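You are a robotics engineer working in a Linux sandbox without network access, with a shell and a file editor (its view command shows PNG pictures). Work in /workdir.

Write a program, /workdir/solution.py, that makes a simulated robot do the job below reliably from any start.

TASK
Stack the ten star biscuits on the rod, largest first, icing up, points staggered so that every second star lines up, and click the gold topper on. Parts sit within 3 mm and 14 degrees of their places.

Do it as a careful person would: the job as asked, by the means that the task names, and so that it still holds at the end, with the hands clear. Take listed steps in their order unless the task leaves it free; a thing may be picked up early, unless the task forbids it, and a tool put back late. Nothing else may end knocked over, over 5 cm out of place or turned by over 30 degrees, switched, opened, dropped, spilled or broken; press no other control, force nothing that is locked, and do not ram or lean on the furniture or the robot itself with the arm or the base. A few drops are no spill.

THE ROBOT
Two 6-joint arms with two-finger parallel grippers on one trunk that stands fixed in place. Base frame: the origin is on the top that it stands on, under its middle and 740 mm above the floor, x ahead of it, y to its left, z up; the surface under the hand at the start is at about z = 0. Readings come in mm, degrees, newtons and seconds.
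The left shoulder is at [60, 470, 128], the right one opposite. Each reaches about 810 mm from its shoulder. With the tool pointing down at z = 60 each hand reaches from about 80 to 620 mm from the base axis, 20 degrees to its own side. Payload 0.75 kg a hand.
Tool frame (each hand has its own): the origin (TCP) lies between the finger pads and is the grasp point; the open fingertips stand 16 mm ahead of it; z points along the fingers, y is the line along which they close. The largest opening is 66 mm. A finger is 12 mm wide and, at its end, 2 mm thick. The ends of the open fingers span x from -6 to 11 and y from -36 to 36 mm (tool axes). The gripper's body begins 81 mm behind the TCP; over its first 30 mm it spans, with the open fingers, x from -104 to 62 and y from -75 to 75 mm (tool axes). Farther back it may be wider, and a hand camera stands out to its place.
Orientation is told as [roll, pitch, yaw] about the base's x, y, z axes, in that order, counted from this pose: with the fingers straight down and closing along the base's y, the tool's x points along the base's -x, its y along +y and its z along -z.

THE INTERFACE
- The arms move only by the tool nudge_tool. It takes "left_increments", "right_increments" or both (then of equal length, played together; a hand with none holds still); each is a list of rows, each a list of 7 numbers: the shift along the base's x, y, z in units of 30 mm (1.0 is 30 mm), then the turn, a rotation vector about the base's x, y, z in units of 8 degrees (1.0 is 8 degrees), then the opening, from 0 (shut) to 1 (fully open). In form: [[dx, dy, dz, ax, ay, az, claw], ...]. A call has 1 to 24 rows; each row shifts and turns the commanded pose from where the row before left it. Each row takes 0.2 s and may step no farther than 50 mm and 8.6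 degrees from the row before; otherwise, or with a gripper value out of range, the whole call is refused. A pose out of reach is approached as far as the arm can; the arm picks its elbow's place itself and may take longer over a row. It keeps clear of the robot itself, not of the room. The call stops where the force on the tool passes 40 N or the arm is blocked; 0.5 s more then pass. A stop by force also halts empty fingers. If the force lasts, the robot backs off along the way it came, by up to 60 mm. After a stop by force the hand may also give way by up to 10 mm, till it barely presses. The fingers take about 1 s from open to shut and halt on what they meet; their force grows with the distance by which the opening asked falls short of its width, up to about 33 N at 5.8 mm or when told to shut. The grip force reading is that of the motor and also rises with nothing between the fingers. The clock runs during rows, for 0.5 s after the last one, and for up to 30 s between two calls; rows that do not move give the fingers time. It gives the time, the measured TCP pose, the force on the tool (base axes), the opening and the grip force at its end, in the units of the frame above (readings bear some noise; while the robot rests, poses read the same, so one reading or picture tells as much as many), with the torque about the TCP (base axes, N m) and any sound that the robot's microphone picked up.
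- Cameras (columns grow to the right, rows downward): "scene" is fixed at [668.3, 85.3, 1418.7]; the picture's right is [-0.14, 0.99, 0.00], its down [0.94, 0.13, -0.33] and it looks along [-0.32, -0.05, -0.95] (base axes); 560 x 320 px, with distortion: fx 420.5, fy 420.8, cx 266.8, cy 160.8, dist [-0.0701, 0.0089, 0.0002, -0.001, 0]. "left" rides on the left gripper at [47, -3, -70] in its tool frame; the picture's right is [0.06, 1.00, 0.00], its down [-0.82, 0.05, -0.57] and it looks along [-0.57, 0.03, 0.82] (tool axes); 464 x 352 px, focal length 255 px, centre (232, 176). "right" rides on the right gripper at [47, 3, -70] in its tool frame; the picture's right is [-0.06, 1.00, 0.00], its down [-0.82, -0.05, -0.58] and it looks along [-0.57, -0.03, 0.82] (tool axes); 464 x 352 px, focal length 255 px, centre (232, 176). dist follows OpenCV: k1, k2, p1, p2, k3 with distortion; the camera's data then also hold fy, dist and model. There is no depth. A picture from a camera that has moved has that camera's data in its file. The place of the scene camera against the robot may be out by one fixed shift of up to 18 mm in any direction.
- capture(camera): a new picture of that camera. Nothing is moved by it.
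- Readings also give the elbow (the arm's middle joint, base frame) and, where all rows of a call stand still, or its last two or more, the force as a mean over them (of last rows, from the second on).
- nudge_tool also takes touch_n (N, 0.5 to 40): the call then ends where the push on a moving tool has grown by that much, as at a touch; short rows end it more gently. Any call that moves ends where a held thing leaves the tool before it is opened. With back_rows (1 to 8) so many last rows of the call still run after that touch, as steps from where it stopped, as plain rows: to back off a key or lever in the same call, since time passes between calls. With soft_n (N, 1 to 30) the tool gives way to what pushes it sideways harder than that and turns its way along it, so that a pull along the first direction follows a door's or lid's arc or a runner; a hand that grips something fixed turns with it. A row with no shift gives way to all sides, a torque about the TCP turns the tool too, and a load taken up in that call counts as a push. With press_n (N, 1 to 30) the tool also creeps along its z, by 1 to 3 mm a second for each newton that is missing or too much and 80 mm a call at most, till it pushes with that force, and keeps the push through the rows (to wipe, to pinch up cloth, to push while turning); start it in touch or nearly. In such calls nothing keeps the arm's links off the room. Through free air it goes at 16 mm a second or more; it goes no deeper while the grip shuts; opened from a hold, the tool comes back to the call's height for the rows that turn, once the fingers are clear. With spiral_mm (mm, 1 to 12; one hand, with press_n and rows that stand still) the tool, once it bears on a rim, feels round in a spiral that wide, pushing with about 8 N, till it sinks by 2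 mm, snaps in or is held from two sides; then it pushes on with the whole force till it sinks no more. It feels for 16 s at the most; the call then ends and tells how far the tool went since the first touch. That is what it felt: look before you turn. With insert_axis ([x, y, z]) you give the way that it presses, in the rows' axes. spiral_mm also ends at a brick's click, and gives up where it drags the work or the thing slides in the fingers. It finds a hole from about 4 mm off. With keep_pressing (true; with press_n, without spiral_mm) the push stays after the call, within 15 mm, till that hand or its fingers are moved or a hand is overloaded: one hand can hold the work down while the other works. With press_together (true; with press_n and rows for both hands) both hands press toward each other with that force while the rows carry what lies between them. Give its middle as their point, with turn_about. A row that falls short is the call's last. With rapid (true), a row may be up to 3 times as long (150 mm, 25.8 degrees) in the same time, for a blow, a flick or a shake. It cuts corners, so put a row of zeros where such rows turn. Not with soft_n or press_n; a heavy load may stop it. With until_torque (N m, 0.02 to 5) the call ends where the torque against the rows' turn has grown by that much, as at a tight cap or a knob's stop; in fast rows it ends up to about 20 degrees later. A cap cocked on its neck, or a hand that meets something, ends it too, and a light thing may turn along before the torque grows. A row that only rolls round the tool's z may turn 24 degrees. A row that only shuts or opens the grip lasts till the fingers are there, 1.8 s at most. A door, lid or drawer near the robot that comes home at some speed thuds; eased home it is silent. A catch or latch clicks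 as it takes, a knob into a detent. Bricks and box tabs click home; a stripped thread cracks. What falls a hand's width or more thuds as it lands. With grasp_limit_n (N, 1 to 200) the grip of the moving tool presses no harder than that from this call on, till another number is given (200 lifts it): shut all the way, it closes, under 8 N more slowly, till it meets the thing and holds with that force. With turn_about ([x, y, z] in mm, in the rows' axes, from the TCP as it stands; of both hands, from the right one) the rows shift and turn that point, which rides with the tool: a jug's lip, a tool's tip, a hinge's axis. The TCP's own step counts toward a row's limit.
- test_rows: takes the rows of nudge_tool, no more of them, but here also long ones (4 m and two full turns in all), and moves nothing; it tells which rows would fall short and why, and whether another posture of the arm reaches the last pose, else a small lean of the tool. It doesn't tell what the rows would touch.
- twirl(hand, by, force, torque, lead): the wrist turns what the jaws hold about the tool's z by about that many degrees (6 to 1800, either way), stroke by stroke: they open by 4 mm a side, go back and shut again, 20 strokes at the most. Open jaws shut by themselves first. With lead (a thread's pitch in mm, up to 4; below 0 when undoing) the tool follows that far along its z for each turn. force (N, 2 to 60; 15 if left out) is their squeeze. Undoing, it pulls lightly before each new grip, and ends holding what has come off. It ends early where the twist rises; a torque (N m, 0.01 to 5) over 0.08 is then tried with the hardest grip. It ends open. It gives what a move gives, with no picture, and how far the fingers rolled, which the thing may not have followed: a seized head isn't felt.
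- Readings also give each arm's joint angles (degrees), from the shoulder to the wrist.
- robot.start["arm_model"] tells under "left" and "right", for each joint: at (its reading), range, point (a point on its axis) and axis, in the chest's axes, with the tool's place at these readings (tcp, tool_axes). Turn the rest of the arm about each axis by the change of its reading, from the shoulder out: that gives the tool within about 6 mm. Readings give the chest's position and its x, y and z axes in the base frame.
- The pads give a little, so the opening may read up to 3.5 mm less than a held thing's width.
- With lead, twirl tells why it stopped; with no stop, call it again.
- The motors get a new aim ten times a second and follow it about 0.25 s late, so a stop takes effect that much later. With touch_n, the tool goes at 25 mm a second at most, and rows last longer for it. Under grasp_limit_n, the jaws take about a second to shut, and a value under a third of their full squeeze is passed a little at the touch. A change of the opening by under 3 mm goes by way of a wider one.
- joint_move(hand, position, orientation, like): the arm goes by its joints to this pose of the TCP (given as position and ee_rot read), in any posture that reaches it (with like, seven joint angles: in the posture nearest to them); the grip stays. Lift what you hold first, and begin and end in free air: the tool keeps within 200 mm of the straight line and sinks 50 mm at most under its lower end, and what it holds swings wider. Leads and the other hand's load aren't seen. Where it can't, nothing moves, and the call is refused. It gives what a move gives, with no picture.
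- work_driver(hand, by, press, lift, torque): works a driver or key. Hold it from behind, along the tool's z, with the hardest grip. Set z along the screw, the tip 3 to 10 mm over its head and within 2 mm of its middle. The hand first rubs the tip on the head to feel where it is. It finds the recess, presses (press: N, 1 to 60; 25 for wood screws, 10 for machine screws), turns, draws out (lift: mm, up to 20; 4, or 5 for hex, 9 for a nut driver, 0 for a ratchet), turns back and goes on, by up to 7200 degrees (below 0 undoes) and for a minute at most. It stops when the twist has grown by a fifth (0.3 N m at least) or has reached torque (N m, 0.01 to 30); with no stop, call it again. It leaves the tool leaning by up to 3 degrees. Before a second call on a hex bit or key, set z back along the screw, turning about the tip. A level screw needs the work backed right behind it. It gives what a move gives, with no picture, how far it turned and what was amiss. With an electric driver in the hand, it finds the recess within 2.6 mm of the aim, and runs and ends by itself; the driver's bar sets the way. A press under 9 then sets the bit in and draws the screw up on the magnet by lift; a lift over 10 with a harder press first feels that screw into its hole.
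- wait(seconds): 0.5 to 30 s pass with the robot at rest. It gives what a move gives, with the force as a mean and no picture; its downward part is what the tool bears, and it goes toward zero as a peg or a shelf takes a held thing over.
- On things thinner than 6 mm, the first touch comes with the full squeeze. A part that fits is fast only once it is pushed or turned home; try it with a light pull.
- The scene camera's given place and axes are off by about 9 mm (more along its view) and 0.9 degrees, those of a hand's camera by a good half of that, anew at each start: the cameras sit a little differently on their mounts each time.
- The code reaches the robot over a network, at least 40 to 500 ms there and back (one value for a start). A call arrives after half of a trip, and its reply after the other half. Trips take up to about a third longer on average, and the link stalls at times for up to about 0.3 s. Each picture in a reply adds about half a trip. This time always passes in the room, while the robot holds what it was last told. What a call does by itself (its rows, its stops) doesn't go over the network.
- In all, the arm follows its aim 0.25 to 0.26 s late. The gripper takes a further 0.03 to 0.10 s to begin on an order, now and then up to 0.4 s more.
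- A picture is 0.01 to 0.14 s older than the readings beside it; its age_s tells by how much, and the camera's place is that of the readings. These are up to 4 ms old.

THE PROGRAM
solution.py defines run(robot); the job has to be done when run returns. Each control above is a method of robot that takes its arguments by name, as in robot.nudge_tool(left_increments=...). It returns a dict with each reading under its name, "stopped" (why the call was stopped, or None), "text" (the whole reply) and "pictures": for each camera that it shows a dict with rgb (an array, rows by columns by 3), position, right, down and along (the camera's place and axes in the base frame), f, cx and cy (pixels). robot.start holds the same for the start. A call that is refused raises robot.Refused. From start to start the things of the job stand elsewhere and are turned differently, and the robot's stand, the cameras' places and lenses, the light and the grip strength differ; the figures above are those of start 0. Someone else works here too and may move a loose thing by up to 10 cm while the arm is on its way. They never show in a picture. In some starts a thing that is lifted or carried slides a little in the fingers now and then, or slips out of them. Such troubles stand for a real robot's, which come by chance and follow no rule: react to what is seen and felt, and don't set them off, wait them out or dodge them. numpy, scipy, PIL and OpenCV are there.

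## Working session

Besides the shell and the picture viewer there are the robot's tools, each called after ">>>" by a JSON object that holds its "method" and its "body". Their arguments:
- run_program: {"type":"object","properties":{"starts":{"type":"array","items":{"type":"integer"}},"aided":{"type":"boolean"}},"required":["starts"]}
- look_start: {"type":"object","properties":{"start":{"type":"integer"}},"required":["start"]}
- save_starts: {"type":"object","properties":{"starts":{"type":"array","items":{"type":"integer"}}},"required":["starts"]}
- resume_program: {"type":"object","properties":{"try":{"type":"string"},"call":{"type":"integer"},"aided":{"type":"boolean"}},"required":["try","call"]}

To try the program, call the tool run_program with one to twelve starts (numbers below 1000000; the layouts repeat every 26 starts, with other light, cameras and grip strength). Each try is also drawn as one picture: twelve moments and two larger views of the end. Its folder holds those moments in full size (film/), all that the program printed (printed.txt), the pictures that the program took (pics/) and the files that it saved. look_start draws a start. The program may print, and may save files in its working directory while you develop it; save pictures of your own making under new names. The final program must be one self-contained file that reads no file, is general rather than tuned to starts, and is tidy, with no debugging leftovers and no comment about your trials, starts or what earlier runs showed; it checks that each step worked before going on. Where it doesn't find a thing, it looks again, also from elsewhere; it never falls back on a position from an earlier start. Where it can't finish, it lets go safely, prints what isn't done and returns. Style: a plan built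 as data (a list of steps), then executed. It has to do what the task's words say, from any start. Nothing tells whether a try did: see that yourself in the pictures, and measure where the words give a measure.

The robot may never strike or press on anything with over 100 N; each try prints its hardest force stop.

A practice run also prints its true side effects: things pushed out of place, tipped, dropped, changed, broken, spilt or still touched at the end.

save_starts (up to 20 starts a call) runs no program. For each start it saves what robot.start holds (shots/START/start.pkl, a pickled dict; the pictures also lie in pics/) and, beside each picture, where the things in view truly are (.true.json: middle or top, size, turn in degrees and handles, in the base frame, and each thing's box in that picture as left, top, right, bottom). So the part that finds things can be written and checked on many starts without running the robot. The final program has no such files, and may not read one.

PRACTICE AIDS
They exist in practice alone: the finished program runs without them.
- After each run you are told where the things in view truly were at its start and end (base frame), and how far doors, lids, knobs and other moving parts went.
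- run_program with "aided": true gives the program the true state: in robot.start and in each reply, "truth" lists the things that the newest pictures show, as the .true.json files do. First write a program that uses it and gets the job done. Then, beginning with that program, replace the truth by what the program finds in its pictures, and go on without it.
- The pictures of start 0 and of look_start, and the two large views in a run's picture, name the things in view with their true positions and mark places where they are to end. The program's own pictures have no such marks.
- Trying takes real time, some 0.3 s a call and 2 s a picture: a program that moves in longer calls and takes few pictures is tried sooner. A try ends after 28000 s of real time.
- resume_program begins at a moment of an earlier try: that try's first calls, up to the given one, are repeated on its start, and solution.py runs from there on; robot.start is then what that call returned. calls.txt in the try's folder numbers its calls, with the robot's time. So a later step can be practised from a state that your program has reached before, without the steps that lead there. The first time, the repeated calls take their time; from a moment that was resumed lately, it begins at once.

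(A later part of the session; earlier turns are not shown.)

```bash
cd /workdir && sed -n 1,430p src/g_job.py
```

```text
# ---------------------------------------------------------------- the job

# Azimuth, radius and height of the tool from its shoulder, then its swivel, lean and side tilt.
SURVEY = [(-5, 200, 280, 20, -15, 0), (-5, 190, 290, -35, -15, -15), (25, 410, 300, 35, -15, 15),
          (35, 430, 240, -35, 20, 0), (40, 440, 300, -35, -10, -15), (45, 560, 220, 0, 25, 0),
          (40, 450, 230, 35, 20, 0), (80, 280, 230, 20, -25, -15), (85, 260, 250, -35, -20, 15),
          (85, 200, 310, -20, 20, 0), (80, 230, 290, -35, -20, -15), (35, 200, 310, 35, -20, 15)]
PARKED = (0, 260, 250, 0, 0, 0)
MIDDLE = np.array([250.0, 0.0, 0.0])    # of the table, as far as both arms reach it
SQUEEZE = 200.0
SHORT = 0.4       # a hole takes the rod best when it comes down this much short of it
CATCH = 1.15      # how far off that spot it still does
BINDING = 10.0    # the tilt at which a star binds on the rod
TRIES = 14


def around(frame, reach=4):
    """Guesses on a small grid round a pose."""
    return [shifted(frame, shift) for shift in grid((reach, reach, 0), 4)]


def strain(postures):
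    """How awkward postures are: a stretched or folded elbow, a straight or twisted wrist."""
    _, _, elbow, _, wrist, roll = np.transpose(postures)
    excesses = [(50 - elbow.min()) / 12, (elbow.max() - 138) / 3, (35 - wrist.min()) / 12, np.abs(roll).max() / 60]
    return (np.maximum(0, excesses) ** 2).sum()


def search_spot(misses):
    """The spot round the rod's measured place that is likeliest to take a hole after so many misses."""
    spots = grid((4.5, 4.5, 0), 0.25)
    odds = (1 + ((spots[:, 0] + 0.05) / 1.5) ** 2 + (spots[:, 1] / 1.1) ** 2) ** -3
    hits = np.exp(-(np.linalg.norm(spots[:, None, :2] - spots[:, :2], axis=2) / CATCH) ** 4)
    for _ in range(misses):
        odds *= 1 - 0.7 * hits[(hits @ odds).argmax()]
    return spots[(hits @ odds).argmax()]


def somersault(star, held):
    """The tool's poses, from a place on the table, that tip a held star ever farther over its front point."""
    pinch, body = carry(np.linalg.inv(held), PINCH), np.vstack(hand_pieces(OPENING)[2:])

    def hand(pitch, lean):
        turn = spin([0, pitch, 0])
        foot = min(star.corners @ turn.T, key=lambda corner: corner[2])
        press = np.interp(pitch, (60, 90), (0, 0.5 + 0.35 * star.k))
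        spot = (turn @ pinch - foot - [TIP_RADIUS[star.k], 0, press]) * [1, 0, 1]
        return pose(spot - hand_turn(0, lean) @ PINCH, hand_turn(0, lean))

    def flattest(pitch):
        return next(lean for lean in range(-66, 0, 2) if carry(hand(pitch, lean), body)[:, 2].min() > 7)

    first = lean_of(held) - flattest(115)
    return [hand(pitch, max(flattest(pitch), flattest(115))) for pitch in (*np.linspace(first, 118, 4), 133, 153)]


class Job:
    def __init__(self, robot):
        self.robot = robot
        self.arms = [Arm(robot, side) for side in ("left", "right")]
        self.arms[0].mate, self.arms[1].mate = reversed(self.arms)
        self.room = Room(self.arms)
        self.stars = [Star(k) for k in range(STARS)]
        self.topper = UPRIGHT
        self.last_seen = {}        # where each part was before it went missing
        self.misses = Counter()    # how often each part has missed the rod's tip
        self.searches = Counter()  # how often each part has been sought since it was last lifted
        self.vain = []             # postures that were tried since a part was last lifted
        self.witness = None        # the arm that watches the rod's tip from aside

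    # -------- looking

    def park(self, arm):
        posture = polar_posture(arm, *PARKED)
        if np.abs(arm.angles - posture).max() > 5:
            self.room.go(arm, posture)

    def make_way(self, arm):
        self.witness = None
        self.park(arm.mate)

    def sweep(self, arm):
        views = []
        for place in SURVEY:
            arm.travel(polar_posture(arm, *place))
            views.append(arm.look())
        self.park(arm)
        return views

    def survey(self):
        """Looks over the table, calibrates both arms on the stars and maps all things."""
        for arm in self.arms:
            self.park(arm)
        sweeps = [self.sweep(arm) for arm in self.arms]
        fingers = [find_fingers(arm, views) for arm, views in zip(self.arms, sweeps)]
        seen = [[star for view in views for star in flat_stars(view)] for views in sweeps]
        for arm, errors, sightings in zip(self.arms, fingers, seen):
            for reach in (55, 30):
                adjust([arm], [errors], group(sightings, reach))
        adjust(self.arms, fingers, group(sum(seen, []), 60))
        known = self.identify(sum(seen, []))
        adjust(self.arms, fingers, list(known.values()), [DISTANT_NOTCH[star.k] for star in known])
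        views = sum(sweeps, [])
        for star, sightings in known.items():
            self.room.loose[star] = max(sightings, key=lambda s: s.share - s.misfit).frame
        self.room.tip = find_rod(views)
        self.topper, frame = find_topper(views)
        if frame is not None:
            self.room.loose[self.topper] = levelled(frame)
        if self.room.tip is None:
            self.find_stand()

    def star_of(self, size):
        """The star whose icing has notches of this radius, or None."""
        gaps = np.abs(DISTANT_NOTCH - size)
        return self.stars[gaps.argmin()] if gaps.min() < 0.9 else None

    def identify(self, sightings):
        """The sightings of each star, told by its size."""
        known = {}
        for members in sorted(group(sightings, 20), key=len, reverse=True):
            star, place = self.star_of(np.median([sighting.place[3] for sighting in members])), members[0].place
            if star and star not in known and in_reach(place) and all(
                    np.linalg.norm(place[:2] - other[0].place[:2]) > 30 for other in known.values()):
                known[star] = members
        return known

    def outlooks(self, point):
        """Pictures from all over the table, beginning with those that show a point best."""
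        def aside(option):
            arm, posture = option
            spot = carry(np.linalg.inv(arm.tool(posture) @ arm.mount()), point)
            return np.linalg.norm(spot - spot[2] * np.array([0, -0.2, 1])) + 0.5 * abs(spot[2])

        for change in ([0, 0, 0, 0, 0, 0], [8, 0, 0, -10, 0, 0]):
            options = [(arm, polar_posture(arm, *np.add(place, change)))
                       for arm in self.arms for place in SURVEY if not arm.part]
            for arm, posture in sorted([option for option in options if option[1] is not None], key=aside):
                self.make_way(arm)
                arm.claw = 1.0
                self.room.go(arm, posture)
                yield arm.look()

    def on_stack(self, view, star, left):
        """The pose of a star that was left on the rod at some frame, if a picture shows it at its seat, else None."""
        seat = flat_pose(*left[:2, 3], star.seat, yaw_of(left))
        guesses = [shifted(turned(seat, angle), shift) for shift in grid((6, 6, 0), 2) for angle in range(-12, 13, 6)]
        frame, share = locate(star, [view], guesses, [3, 3, 3, 2, 2, 8], 3)
        x, y, rise, _, _, turn = difference(frame, seat)
        return frame if share > 0.52 + np.hypot(x, y) / 70 and abs(rise) < 7 and abs(turn) < 22 else None

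    def move_stand(self, star, seen):
        """Carries the stack's place over to where one of its stars now shows."""
        after, before = (flat_pose(*frame[:2, 3], 0, yaw_of(frame)) for frame in (seen, self.room.stack[star]))
        self.room.stack = {part: after @ np.linalg.inv(before) @ frame for part, frame in self.room.stack.items()}
        self.room.tip = np.r_[seen[:2, 3], ROD_TOP]

    def find_stand(self):
        """Looks for the stand anew, by its bare rod or its top star."""
        top = max((star for star in self.stars if star in self.room.stack), key=lambda star: star.k, default=None)
        views = []
        for view in self.outlooks(MIDDLE if self.room.tip is None else self.room.tip * [1, 1, 0.5]):
            views.append(view)
            if top is None:
                tip = find_rod(views)
                if tip is not None:
                    self.room.tip = tip
                    return
                continue
            seen = find_level(top, view, top.seat)
            if seen is not None:
                self.move_stand(top, seen)
                return
        raise Trouble("the stand is nowhere to be seen")

    def find(self, star):
        """Looks for a star that has gone missing, and notes all others that show on the way."""
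        for arm in self.arms if star.tight else ():
            arm.part, arm.held = star, np.linalg.inv(star.grasp(star.lean))
            if self.holds(arm):
                return
            arm.part = None
        self.searches[star] += 1
        awkward, star.upturned, views = self.searches[star] % 3 == 0, False, []
        left = self.last_seen.get(star, pose(MIDDLE))
        for view in self.outlooks(left[:3, 3] * [1, 1, 0]):
            views.append(view)
            for sighting in flat_stars(view):
                seen = self.star_of(sighting.place[3])
                on_table = in_reach(sighting.place) and self.from_rod(sighting.frame) > BASE_RADIUS
                if seen and on_table and seen not in self.room.stack and not (seen is star and awkward):
                    self.room.loose[seen] = sighting.frame
            if star in self.room.loose:
                return
            frame = self.on_stack(view, star, left) if self.from_rod(left) < 15 else None
            if frame is not None:
                self.room.stack[star] = frame
                return
            self.room.hide(view)
            frame = find_stray(star, views[-12:]) if len(views) % 2 == 0 else None
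            if frame is not None and not self.at_rod(frame):
                if awkward or abs(frame[2, 2]) < 0.95:
                    self.shove(star, frame)
                    raise Trouble(f"{star.name} did not lie flat and free")
                x, y, _ = carry(frame, [0, 0, THICK / 2])
                self.room.loose[star], star.upturned = flat_pose(x, y, 0, yaw_of(frame)), frame[2, 2] < 0
                return
        raise Trouble(f"{star.name} is nowhere to be seen")

    def seek_topper(self):
        """Looks for the topper when it has gone missing."""
        views = []
        for view in self.outlooks(self.last_seen.get(self.topper, pose(MIDDLE))[:3, 3] * [1, 1, 0]):
            views.append(view)
            self.topper, frame = find_topper(views)
            if frame is None:
                continue
            self.searches[self.topper] += 1
            if tilt_of(frame) > 20 or self.searches[self.topper] % 4 == 0 or not self.choose(self.topper, frame)[1]:
                self.shove(self.topper, frame)
                raise Trouble("the topper did not lie flat and free")
            (self.room.stack if self.at_rod(frame) else self.room.loose)[self.topper] = levelled(frame)
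            return
        raise Trouble("the topper is nowhere to be seen")

    # -------- planning

    def from_rod(self, frame):
        return np.linalg.norm(frame[:2, 3] - self.room.tip[:2])

    def at_rod(self, frame):
        return self.from_rod(frame) < 10

    def ways(self, arm, part, frames, tools, opening=None):
        """Those of a part's frames, the best first and with their cost, at which the hand can take all poses."""
        pieces = hand_pieces(part.opening if opening is None else opening)
        found = []
        for frame in frames:
            postures = [arm.posture(frame @ tool) for tool in tools]
            if all(posture is not None for posture in postures):
                ignored = [part, *(self.room.stack if self.at_rod(frame) else ())]
                gap = self.room.clearance(arm, postures, pieces, ignored).min()
                if gap > 0.5:
                    failures = sum(np.abs(postures[0] - vain).max() < 15 for vain in self.vain)
                    found.append((strain(postures) + (max(0, 12 - gap) / 4) ** 2 + 6 * failures, frame))
        return sorted(found, key=lambda way: way[0])

    def right_yaw(self, star):
        """A star's turn on the rod that staggers it against those below."""
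        turns = [np.exp(5j * np.radians(yaw_of(self.room.stack[below]) + 36 * (star.k - below.k)))
                 for below in self.stars[:star.k]]
        return np.angle(sum(turns), deg=True) / 5

    def ways_on(self, arm, part, grasp, later=None):
        """The ways in which an arm can bring a part down the rod, perhaps with another grasp later on."""
        free = part is self.topper or part.k == 0
        yaws = range(0, 360, 15) if free else self.right_yaw(part) + np.arange(0, 360, 72)
        seats = [flat_pose(*self.room.tip[:2], part.seat, yaw) for yaw in yaws]
        heights = np.linspace(0, ROD_TOP + 25 - part.seat, 4)
        tools = [raised(grasp if later is None else later, height) for height in heights[:2]]
        return self.ways(arm, part, seats, tools + [raised(grasp, height) for height in heights[2:]] + part.exits())

    def free(self, arm, goal):
        """Whether a hand that holds a part at the rod can take a pose."""
        posture = arm.posture(goal)
        return posture is not None and self.room.clearance(
            arm, [posture], hand_pieces(arm.part.opening), self.room.stack)[0] > 0

    def choose(self, part, place):
        """The cost, arm, frame of the part and lean with which the part is best taken to the rod."""
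        frames = [turned(place, angle) for angle in range(0, 360, part.period)]
        options = []
        for lean, arm in product(sorted(part.leans, key=lambda lean: abs(lean - part.lean)), self.arms):
            grasp, oddness = part.grasp(lean), ((lean - part.lean) / 8) ** 2
            if any(option[0] < oddness for option in options):
                break
            tools = [raised(tool, height) for tool in (grasp, part.gate(lean)) for height in (0, 45)]
            picks = self.ways(arm, part, frames, tools)
            if picks:
                puts = [(0, place)] if part.upturned else self.ways_on(arm, part, grasp)
                stretch = max(0, np.linalg.norm(place[:2, 3] - arm.chain.shoulder[:2]) - 400) / 50 * part.tight
                cost = picks[0][0] + (puts[0][0] if puts else 1000) + oddness + stretch ** 2
                options.append((cost, arm, picks[0][1], lean))
        return min(options, key=lambda option: option[0], default=(np.inf, None, None, None))

    # -------- picking

    def sight(self, arm, part, frame):
        """The pose of a part that lies level, from a new picture."""
        found, share = locate(part, [arm.look()], around(frame), [6, 6, 1.0, 0.4, 0.4, 10])
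        if share < 0.45:
            self.lose(part, frame)
            raise Trouble(f"{part.name} is not where it was")
        self.note(part, levelled(found))
        return levelled(found)

    def note(self, part, frame):
        (self.room.stack if part in self.room.stack else self.room.loose)[part] = frame

    def lose(self, part, frame):
        self.last_seen[part] = frame
        self.room.loose.pop(part, None)
        self.room.stack.pop(part, None)

    def feel(self, arm, view=None):
        """Measures how the hand holds its part; returns the part's pose."""
        view, frame, share = view or (self.witness or arm).look(), None, 0.25
        if view.arm is not arm:
            view.hide([finger[:8] for finger in hand_pieces(arm.width)[:2]], arm.tool(), 1)
        for guesses, spread, tries, enough in arm.part.slips(arm.held, view.arm is not arm):
            other, better = locate(arm.part, [view], [arm.tool() @ guess for guess in guesses], spread, tries)
            if better > share + 0.1:
                frame, share = other, better
            if share > enough:
                break
        if frame is None or arm.width < arm.part.span * 0.7 - 4:
            raise Trouble(f"{arm.part.name} is not in the hand as it was")
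        arm.held = np.linalg.inv(arm.tool()) @ frame
        return frame

    def watch(self, arm, star, frame):
        """A star's pose while the fingers are at it, and the height of their front corners in it."""
        view = arm.look()
        frame, share = locate(star, [view], around(frame, 8), [3, 3, 3, 5, 5, 5])
        if share < 0.4:
            raise Trouble(f"{star.name} is not between the fingers")
        self.note(star, levelled(frame))
        return levelled(frame), carry(np.linalg.inv(frame) @ view.tool, TIP_FRONT)[2]

    def enter(self, arm, star, frame, lean):
        """Brings the fingertips down into two notches of a star, anew where they land on it."""
        gate, drift = star.gate(lean), np.zeros(3)
        for _ in range(10):
            arm.poise(frame @ gate, TIP_BACK, 13)
            frame = self.sight(arm, star, frame)
            arm.plunge(frame @ gate, TIP_BACK, -4.5)
            if star.k < 2:
                frame = self.sight(arm, star, frame)
            arm.centre(shifted(frame @ gate, -drift), TIP_BACK, max(0.5, (star.opening - star.span) / 7))
            if any(arm.plunge(frame @ gate, TIP_BACK, 3.0) > 1.5 for _ in range(2)):
                return frame
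            drift += arm.miss(frame @ gate, TIP_BACK)[:3] * [-0.4, -0.4, 0]
        raise Trouble(f"the fingers keep landing on {star.name}")

    def wedge(self, arm, star, frame, lean):
        """Draws the fingertips back over a tight star until their front corners drop into its notches too."""
        try:
            arm.glide(frame @ star.fingers_at(9, 8, lean), 1.5)
            for extra in range(7):
                frame, height = self.watch(arm, star, frame)
                if height < THICK - 1.3:
                    return frame
                press = max(2.5 + 0.8 * extra, (7 + 3.5 * extra) * arm.give())
                for behind in (9, 13 + extra):
                    arm.glide(frame @ star.fingers_at(behind, 7.5 - press, lean), 1.5)
            raise Trouble(f"the fingers do not go into the notches of {star.name}")
        except Trouble:
            self.unwedge(arm, star, frame)
            raise

    def pick(self, part):
        """Takes a part from the table, or off the rod, and returns the arm that holds it."""
        place = {**self.room.loose, **self.room.stack}[part]
        _, arm, frame, lean = self.choose(part, place)
        if arm is None:
            self.lose(part, place)
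            raise Trouble(f"no arm reaches {part.name}")
        self.make_way(arm)
        self.vain.append(arm.posture(frame @ part.grasp(lean)))
        arm.claw = 1.0
        self.room.go(arm, arm.posture(raised(frame @ part.gate(lean), 45)))
        frame = self.sight(arm, part, frame)
        arm.claw = part.opening / OPENING
        if part in self.stars:
            frame = self.enter(arm, part, frame, lean)
        else:
            arm.glide(frame @ part.gate(lean))
            frame = self.sight(arm, part, frame)
        if part.tight:
            frame = self.wedge(arm, part, frame, lean)
        else:
            arm.glide(raised(frame @ part.grasp(lean), 1.5), 2.5)
            arm.plunge(frame @ part.grasp(lean), TIP_BACK, 0)
        arm.grip(0, grasp_limit_n=SQUEEZE)
        arm.part, arm.held = part, np.linalg.inv(arm.tool()) @ frame
        self.lose(part, frame)
        self.lift(arm)
        self.vain, self.searches[part] = [], 0
        return arm

    def lift(self, arm):
        """Raises a held part straight up until it is clear of the table, or of the rod if it is on it."""
        frame = arm.tool() @ arm.held
        height = ROD_TOP + 22 if self.at_rod(frame) else 45
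        for _ in range(4):
            if frame[2, 3] > height - 7:
                return
            arm.glide(raised(arm.tool(), height - frame[2, 3]), 6)
            frame = self.feel(arm)
        raise Trouble(f"{arm.part.name} does not come up")

    # -------- letting go

    def unwedge(self, arm, star, frame):
        """Leans the open hand back until its fingers come out of a tight star; returns whether they did."""
        for lean, roll in ((48, 0), (53, 0), (57, 0), (53, 9), (53, -9), (58, 13), (58, -13)):
            rolled = frame @ about([0, -np.sign(roll) * OPENING / 2, 6], [roll, 0, 0])
            arm.glide(rolled @ star.fingers_at(6.0, 5.8, lean), 1.5)
            arm.glide(rolled @ star.fingers_at(2.5, 9, lean), 1.5)
            arm.glide(rolled @ star.fingers_at(3.0, 19, lean), 3)
            guesses = [shifted(frame, shift + [0, 0, 5]) for shift in grid((4, 4, 10), 2)]
            found, share = locate(star, [arm.look()], guesses, [3, 3, 3, 3, 3, 5])
            if share > 0.5 and found[2, 3] < frame[2, 3] + 4:
                return True
        return False

    def back_off(self, arm):
        arm.glide(raised(arm.tool(), 16), 4)
        arm.glide(arm.tool() @ pose([0, 0, -45]))

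    def let_go(self, arm, places):
        """Opens the fingers, notes where the part is left and draws the hand clear."""
        part, frame = arm.part, levelled(arm.tool() @ arm.held)
        arm.grip(max(part.opening, arm.width + 13))
        if part.tight and not self.unwedge(arm, part, frame):
            raise Trouble(f"{part.name} sticks in the open fingers")
        arm.part, places[part] = None, frame
        self.back_off(arm)
```

```bash
cd /workdir && sed -n 430,860p src/g_job.py
```

```text
        self.back_off(arm)

    def resting_place(self, arm, tools, margin):
        """A free frame on the table, near by, at which the hand can take some poses and its part be taken up well."""
        part, options = arm.part, []
        spots = grid((200, 360, 0), 40) + [300, 0, 0]
        spots = spots[self.room.space(spots) > np.linalg.norm(part.corners[:, :2], axis=1).max() + margin]
        for spot in sorted(spots, key=lambda spot: np.linalg.norm(spot - arm.tool()[:3, 3])):
            frames = [flat_pose(*spot, yaw) for yaw in range(0, 360, 30)]
            for cost, frame in self.ways(arm, part, frames, tools)[:None if part.upturned else 1]:
                options.append((cost + self.choose(part, frame)[0], frame))
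            if any(cost < 5 + len(options) for cost, _ in options) or len(options) > 30:
                break
        if not options:
            raise Trouble(f"there is no place to put {part.name} down")
        return min(options, key=lambda option: option[0])[1]

    def set_down(self, arm):
        """Puts the held part on a free place of the table."""
        self.make_way(arm)
        grasp = np.linalg.inv(arm.held)
        frame = self.resting_place(arm, [grasp, raised(grasp, 45)] + arm.part.exits(), 15)
        self.room.go(arm, arm.posture(raised(frame @ grasp, 45)))
        self.feel(arm)
        goal = frame @ np.linalg.inv(arm.held)
        arm.poise(goal, arm.held[:3, 3], 8)
        arm.plunge(goal, arm.held[:3, 3], 1.0)
        self.let_go(arm, self.room.loose)

    # -------- righting a fallen part

    def strokes(self, part, frame):
        """Ways to push a part to free table, the best first, as the fingertips' first and last place."""
        middle, options = carry(frame, part.corners.mean(0)), []
        corners = carry(frame, part.corners) - middle
        radius, rise = np.linalg.norm(corners, axis=1).max(), corners[:, 2].max() - THICK / 2
        for heading, length, lower in product(range(0, 360, 15), radius + np.arange(0, 80, 25), (4, -1, -6)):
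            way = direction(heading)
            path = middle + np.outer(np.linspace(0.2, 1, 5), length * way)
            crowding = np.maximum(0, max(radius + 10, 55) - self.room.space(path, [part]))
            remoteness = (np.linalg.norm(path[-1] - MIDDLE) / 70) ** 2
            cost = crowding.mean() + 2 * crowding[-1] + length / 10 + remoteness - lower
            if part in self.stars and abs(frame[2, 2]) < 0.6:    # it falls with that side up from which it is pushed
                cost += 50 * np.linalg.norm(way + frame[:3, 2])
            level = np.r_[middle[:2], max(4, middle[2] + 0.4 * rise - lower)]
            start, end = (corners @ way).min() - 13 - rise / 4, length - 0.4 * radius
            options.append((cost, level + start * way, level + end * way))
        return [stroke for _, *stroke in sorted(options, key=lambda option: option[0])]

    def shove(self, part, frame):
        """Pushes a part over, or off what it lies on, with the shut fingers."""
        self.room.loose[part] = frame
        try:
            for start, end in self.strokes(part, frame)[:150]:
                options = []
                for arm, heading, lean in product(self.arms, range(0, 360, 45), (0, 25)):
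                    tool = pose(turn=hand_turn(heading, lean)) @ pose(-(TIP_FRONT + TIP_BACK) / 2)
                    tools = [shifted(tool, spot) for spot in (start + [0, 0, 60], *np.linspace(start, end, 4))]
                    ways = self.ways(arm, part, [np.eye(4)], tools, 0)
                    options += [(cost, arm, tools) for cost, _ in ways if cost < 14]
                if options:
                    _, arm, tools = min(options, key=lambda option: option[0])
                    self.make_way(arm)
                    self.vain.append(arm.posture(tools[0]))
                    arm.grip(0)
                    self.room.go(arm, self.vain[-1])
                    for tool in (tools[1], tools[-1]):
                        arm.glide(tool, 5)
                    frame = pose(end)
                    self.back_off(arm)
                    return
        finally:
            self.lose(part, frame)

    def stand_up(self, arm):
        """Sets the held, fallen topper on its socket or, if the hand cannot lean that far, lays it where it can."""
        if lean_of(arm.held) < arm.part.lean + 10:
            arm.held = arm.held @ arm.part.socket
            arm.part = self.topper = UPRIGHT
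        self.set_down(arm)

    def turn_over(self, arm):
        """Stands the held star on its front point and tips it over that, pinched lightly and at last loosely."""
        star, tools = arm.part, somersault(arm.part, arm.held)
        start, end = raised(tools[0], 40), raised(tools[-1] @ pose([0, 0, -40]), -10)
        self.make_way(arm)
        frame = self.resting_place(arm, [start, *tools, end], 25)
        self.room.go(arm, arm.posture(frame @ start))
        arm.glide(raised(frame @ tools[0], 8))
        arm.grip(0, grasp_limit_n=6)
        arm.part = None
        self.lose(star, frame)
        with suppress(Trouble):    # the star may fall over early
            for tool in tools[:-2]:
                arm.glide(frame @ tool, 2)
            arm.grip(arm.width + 4.5)
            for tool in tools[-2:]:
                arm.glide(frame @ tool, 2)
        arm.grip(star.opening, grasp_limit_n=SQUEEZE)
        arm.glide(frame @ end, 4)
        arm.glide(raised(arm.tool(), 60))

    # -------- stacking

    def on_rod(self, arm, yaw, height):
        """The tool's pose that holds its part level on the rod's axis."""
        return flat_pose(*self.room.tip[:2], height, yaw) @ pose([-SHORT, 0, 0]) @ np.linalg.inv(arm.held)

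    def viewpoint(self, arm, yaw, side):
        """A posture to one side of the rod from which its tip shows past the part in the hand."""
        lens, home = arm.mount(), self.on_rod(arm, yaw, ROD_TOP)
        sights = grid((0.81, 0.31, 0), 0.04) + [0, -0.33, 1]
        margins = np.minimum(0.9 - np.abs(sights[:, 0]), 0.68 + sights[:, 1])
        fingers = [finger[:8] for finger in hand_pieces(arm.width)[:2]]
        for piece in fingers + [carry(arm.held, piece) for piece in arm.part.pieces]:
            corners = carry(np.linalg.inv(lens), piece)
            margins = np.minimum(margins, outside(sights[:, :2], corners[:, :2] / corners[:, 2:]))
        sights, margins, depths = sights[margins > 0.06], margins[margins > 0.06], np.arange(100, 240, 15)
        tips = carry(lens, (depths[:, None, None] * sights).reshape(-1, 3))
        risks = 8 * np.maximum(0, 16 - np.outer(depths, margins - 0.02)).ravel()
        body, options = hand_pieces(arm.width) + [carry(arm.held, arm.part.corners)], []
        for pitch, swivel in product((0, 10, 20, 30), (0, -15, 15, -30, 30)):
            turn = spin([0, 0, yaw + swivel]) @ spin([0, -pitch, 0]) @ spin([0, 0, -yaw]) @ home[:3, :3]
            places = self.room.tip - tips @ turn.T
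            aside = side * (places + turn @ lens[:3, 3] - self.room.tip) @ direction(yaw + 90)
            costs = np.linalg.norm(places - home[:3, 3], axis=1) + 4 * pitch + 3 * abs(swivel) + risks
            fit = (aside > 42) & (places[:, 2] + (body[-1] @ turn[2]).min() > ROD_TOP + 21)
            options += [(cost, place, turn) for cost, place in zip(costs[fit], places[fit])]
        options.sort(key=lambda option: option[0])
        for elbow, (_, place, turn) in product((30, 0), options):    # a stretched arm is the least true
            posture = arm.posture(pose(place, turn))
            if posture is not None and posture[2] > elbow and self.room.clearance(arm, [posture], body)[0] > 15:
                return posture
        raise Trouble(f"the {arm.side} camera gets no view of the rod")

    def look_past(self, arm):
        """A picture of what shows past the part in the hand."""
        view = arm.look()
        view.hide(arm.part.pieces, self.feel(arm, view))
        return view

    def locate_top(self, views, rise):
        """The last star's pose in some pictures, up to `rise` higher or lower than known, or None."""
        guesses = [shifted(self.room.stack[self.stars[-1]], shift) for shift in grid((12, 12, rise), 2)]
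        frame, share = locate(self.stars[-1], views, guesses, [5, 5, rise + 0.01, 0.3, 0.3, 4])
        return frame if share > 0.5 else None

    def aim(self, arm, yaw):
        """Looks at the rod's tip from both sides."""
        views = []
        for side in (-1, 1):
            self.room.go(arm, self.viewpoint(arm, yaw, side))
            views.append(self.look_past(arm))
        if arm.part is self.topper:
            top = self.locate_top(views, 4)
            if top is not None:
                self.room.stack[self.stars[-1]], self.room.tip = top, fit_stub(views, top)
                return
        else:
            tip, shares = fit_rod(views, self.room.tip, min(70, ROD_TOP - arm.part.seat - 4))
            if shares.min() > 0.4 and shares.mean() > 0.6:
                self.room.tip = tip
                return
        self.find_stand()
        raise Trouble("the rod is not where it was")

    def line_up(self, arm):
        """From just over the rod, corrects how far to one side it stands."""
        view = self.look_past(arm)
        tip, (share,) = fit_rod([view], self.room.tip, min(110, ROD_TOP - arm.part.seat - 4))
        aside = direction(bearing(tip - view.camera[:3, 3]) + 90)
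        shift = (tip - self.room.tip) @ aside
        if share > 0.45 and abs(shift) < 2.5:
            self.room.tip = self.room.tip + 0.8 * shift * aside

    def probe(self, arm, goal):
        """Lowers the part onto the rod's tip by small steps; False as soon as it tips up or stops."""
        hole, before, arm.sounds = arm.held[:3, 3], arm.held, ""
        for depth, within in ((-5.5, 0.7), (-1.0, 0.45)):
            arm.plunge(goal, hole, depth)
            arm.centre(goal, hole, within)
        for depth in (2.5, 4.5, 6.5, 8.5, 10.5):
            arm.plunge(goal, hole, depth)
            reached = self.room.tip[2] - self.feel(arm)[2, 3]
            slip = difference(arm.held, before)
            if reached > 5:
                return True
            if np.linalg.norm(slip[3:]) > arm.part.play or np.linalg.norm(slip[:2]) > 2 or reached < depth - 3.5:
                break
            if reached < 2:
                arm.centre(goal, hole, 0.7, 3)
        return self.room.tip[2] - self.feel(arm)[2, 3] > 5

    def lookout(self, arm, yaw):
        """A posture in which the other hand's camera sees the held part on the rod's tip from aside, or None."""
        other, options = arm.mate, []
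        holders = [arm.posture(self.on_rod(arm, yaw, ROD_TOP + 10) @ pose([0, 0, -back])) for back in (10, 45)]
        holders = [posture for posture in holders if posture is not None]
        lens, pieces = other.mount(), hand_pieces(OPENING)
        for heading, lean, distance in product(range(0, 360, 10), (25, 35), range(200, 330, 20)):
            turn, askew = hand_turn(heading, lean), abs(wrap(heading - yaw - 90, 180))
            camera = self.room.tip - distance * turn @ lens[:3, :3] @ [0, -0.27, 0.96]
            if askew < 50 and holders:
                options.append((askew + distance / 2 - lean, pose(camera - turn @ lens[:3, 3], turn)))
        for _, goal in sorted(options, key=lambda option: option[0]):
            posture = other.posture(goal)
            if posture is not None and all(self.room.clearance(other, [posture], pieces, mate=holder)[0] > gap
                                           for holder, gap in zip(holders, (25, 10))):
                return posture
        return None

    def post_witness(self, arm, yaw):
        """Has the other hand's camera watch from aside if it can, and ties what it sees to the last star."""
        other, posture = arm.mate, self.lookout(arm, yaw)
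        arm.glide(self.on_rod(arm, yaw, ROD_TOP + 25))
        if posture is not None:
            other.claw = 1.0
            self.room.go(other, posture)
            view = other.look()
            view.hide(arm.part.pieces, arm.tool() @ arm.held)
            top = self.locate_top([view], 0)
            if top is not None:
                other.calibration[9:12] += (self.room.stack[self.stars[-1]] - top)[:3, 3]
                self.witness = other

    def thread(self, arm, yaw):
        """Feels the part's hole onto the rod's tip, always at the likeliest spot not yet tried."""
        for _ in range(6):
            offset = spin([0, 0, yaw]) @ search_spot(self.misses[arm.part])

            def goal():
                return shifted(self.on_rod(arm, yaw, self.room.tip[2]), offset)

            if not self.free(arm, raised(goal(), 15)):
                break
            arm.poise(goal(), arm.held[:3, 3], 15)
            if arm.part is self.topper:
                self.feel(arm)
            else:
                self.line_up(arm)
            if self.probe(arm, goal()):
                return
            self.misses[arm.part] += 1
            arm.glide(raised(arm.tool(), 12))
        raise Trouble(f"{arm.part.name} does not go onto the rod")

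    def straighten(self, arm, yaw, extra):
        """Turns a threaded star back in the fingers: the hand leans while the rod holds the star."""
        pitch = arm.part.lean - 2 - lean_of(arm.held)
        goal = self.on_rod(arm, yaw, (arm.tool() @ arm.held)[2, 3]) @ about(PINCH, [0, -pitch - BINDING - extra, 0])
        if pitch < 0 or not self.free(arm, goal):
            raise Trouble(f"{arm.part.name} has shifted in the fingers")
        arm.glide(goal)

    def lower(self, arm, yaw):
        """Guides a threaded star down the rod, step by step, until it rests on the stack.

        The hand keeps a little ahead: the hole's near side slides on the rod, its far side would tip and lock.
        """
        star, lead, extra = arm.part, 1.3, 0.0
        frame, seat = arm.tool() @ arm.held, star.seat + self.room.tip[2] - ROD_TOP
        for _ in range(24):
            way = frame[2, 3] - seat - 4 - star.k / 3
            if way < 5:
                break
            drop = 0 if tilt_of(frame) > 6 else way / np.ceil(way / (24 if star.tight else 36))
            before = arm.held
            goal = shifted(self.on_rod(arm, yaw, frame[2, 3] - drop), lead * direction(yaw))
            if drop == 0 or self.free(arm, raised(goal, -4)):
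                arm.glide(goal, 5)
            else:
                self.straighten(arm, yaw, extra)
                extra += 2.5
            frame = self.feel(arm)
            if lean_of(arm.held) < lean_of(before) - 1:
                lead = min(lead + 0.9, 4)
        if way > 5 or arm.plunge(self.on_rod(arm, yaw, seat), arm.held[:3, 3], 0.0) < -5:
            raise Trouble(f"{star.name} sticks on the rod")

    def press(self, arm, yaw):
        """Keeps the threaded topper upright and pushes it down, step by step, until it goes no farther."""
        for push in (2, 4.5, 7, 9, 11, 11, 11):
            frame = self.feel(arm)
            if push > 7 and self.home(arm, frame):
                return
            if tilt_of(frame) > 2.5:
                arm.glide(levelled(frame) @ np.linalg.inv(arm.held))
            arm.plunge(self.on_rod(arm, yaw, self.room.tip[2]), arm.held[:3, 3], SOCKET + push * arm.give())
        raise Trouble("the topper does not click")

    def holder(self, part):
        """The arm that holds a part, which is picked up if need be."""
        return next((arm for arm in self.arms if arm.part is part), None) or self.pick(part)

    def fetch(self, part):
        """Brings a part onto the rod's tip; returns the arm that holds it and the part's turn."""
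        arm = self.holder(part)
        if part.upturned:
            (self.stand_up if part is self.topper else self.turn_over)(arm)
            raise Trouble(f"{part.name} was not the right way up")
        grasp = np.linalg.inv(arm.held)
        ways = self.ways_on(arm, part, grasp) or part.tight and self.ways_on(arm, part, grasp, part.grasp(part.lean))
        if not ways or arm.width > part.span + 15:
            self.set_down(arm)
            raise Trouble(f"{part.name} has to be gripped anew")
        yaws = [yaw_of(frame) for cost, frame in ways if cost < ways[0][0] + 6]
        yaw = next((yaw for yaw in yaws if part is not self.topper or self.lookout(arm, yaw) is not None), yaws[0])
        self.make_way(arm)
        self.aim(arm, yaw)
        if part is self.topper:
            self.post_witness(arm, yaw)
        self.thread(arm, yaw)
        return arm, yaw

    def missing(self, part):
        return part not in {*self.room.loose, *self.room.stack, *(arm.part for arm in self.arms)}

    def sits(self, star, within=7):
        return star in self.room.stack and (
            star.k == 0 or abs(wrap(yaw_of(self.room.stack[star]) - self.right_yaw(star), 72)) < within)

    def inspect(self, view, star):
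        """Notes how a star that was just let go lies on the stack, and the one under it if enough of it shows."""
        frame = self.on_stack(view, star, self.room.stack[star])
        if frame is None:
            self.lose(star, self.room.stack[star])
            raise Trouble(f"{star.name} does not show on the stack")
        if self.from_rod(frame) > 6:
            self.move_stand(star, frame)
        self.room.stack[star] = frame
        if star.k > 0:
            view.hide(star.pieces, frame, 1)
            under = find_turn(self.stars[star.k - 1], view, raised(levelled(frame), -THICK))
            if under is not None:
                self.room.stack[self.stars[star.k - 1]] = under

    def stack(self, k):
        """Puts a star on the rod; takes it off again first if one under it has been turned out of line."""
        star = self.stars[k]
        if self.missing(star):
            self.find(star)
        if not all(self.sits(below, 11) for below in self.stars[:k]):
            if star not in self.room.loose:
                self.set_down(self.holder(star))
            self.stack(k - 1)
        if not self.sits(star):
            arm, yaw = self.fetch(star)
            self.lower(arm, yaw)
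            self.let_go(arm, self.room.stack)
            self.inspect(arm.look(), star)
        if not self.sits(star) or not all(self.sits(below, 11) for below in self.stars[:k]):
            raise Trouble(f"{star.name} is not staggered")

    def crown(self):
        """Presses the topper onto the rod until it clicks, and checks that it stays there."""
        if self.missing(self.topper):
            self.seek_topper()
        arm, yaw = self.fetch(self.topper)
        self.press(arm, yaw)
        self.let_go(arm, self.room.stack)
        guess = flat_pose(*self.room.tip - [0, 0, SOCKET], yaw)
        spread = [2, 0.02, 3, 0.2, 8, 3] if self.witness else [0.02, 2, 3, 8, 0.2, 3]    # only what the camera can tell
        frame, share = locate(self.topper, [(self.witness or arm).look()], [guess], spread)
        if share < 0.4 or not self.home(arm, frame):
            raise Trouble("the topper has come loose")

    def home(self, arm, frame):
        """Whether the topper is down on the rod; a click that was heard bears that out, a pop since then belies it."""
        click, pop = max(arm.sounds.rfind("snap"), arm.sounds.rfind("click")), arm.sounds.rfind("pop")
        return click >= pop and self.room.tip[2] - frame[2, 3] > SOCKET - (2.5 if click > pop else 1.0)

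    def withdraw(self):
        """Puts down what a hand still holds and takes both hands clear."""
        for arm in sorted(self.arms, key=lambda arm: arm is not self.witness):
            if arm.part:
                self.set_down(arm)
            self.park(arm)

    # -------- getting over troubles

    def holds(self, arm):
        """Whether the part is still between the fingers."""
        arm.grip(0)
        try:
            self.feel(arm)
        except Trouble:
            return False
        return True

    def recover(self):
        """Takes stock of the hands and brings them into free air."""
        for arm in self.arms:
            if arm.part and self.holds(arm):
                self.lift(arm)
                continue
            if arm.part:
                self.lose(arm.part, arm.tool() @ arm.held)
                arm.grip(arm.part.opening)
                arm.part = None
            if arm.tool()[2, 3] < ROD_TOP + 45:
                self.back_off(arm)

    def attempt(self, step, *arguments):
        """Does a step of the plan, anew after each trouble; returns the last trouble, or None when it is done."""
        trouble = None
        for _ in range(TRIES):
            try:
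                if trouble or step == "withdraw":
                    self.recover()
                return getattr(self, step)(*arguments)
            except Exception as error:
                trouble = error
        return trouble


PLAN = [("finding the parts", "survey"),
        *[(f"stacking star {k + 1}", "stack", k) for k in range(STARS)],
        ("clicking the topper on", "crown"),
        ("taking the hands clear", "withdraw")]


def run(robot):
    job = Job(robot)
    for index, (_, *step) in enumerate(PLAN):
        trouble = job.attempt(*step)
        if trouble:
            job.attempt("withdraw")
            print(f"Stopped: {trouble}. Not done: {', '.join(name for name, *_ in PLAN[index:])}.")
            return
```

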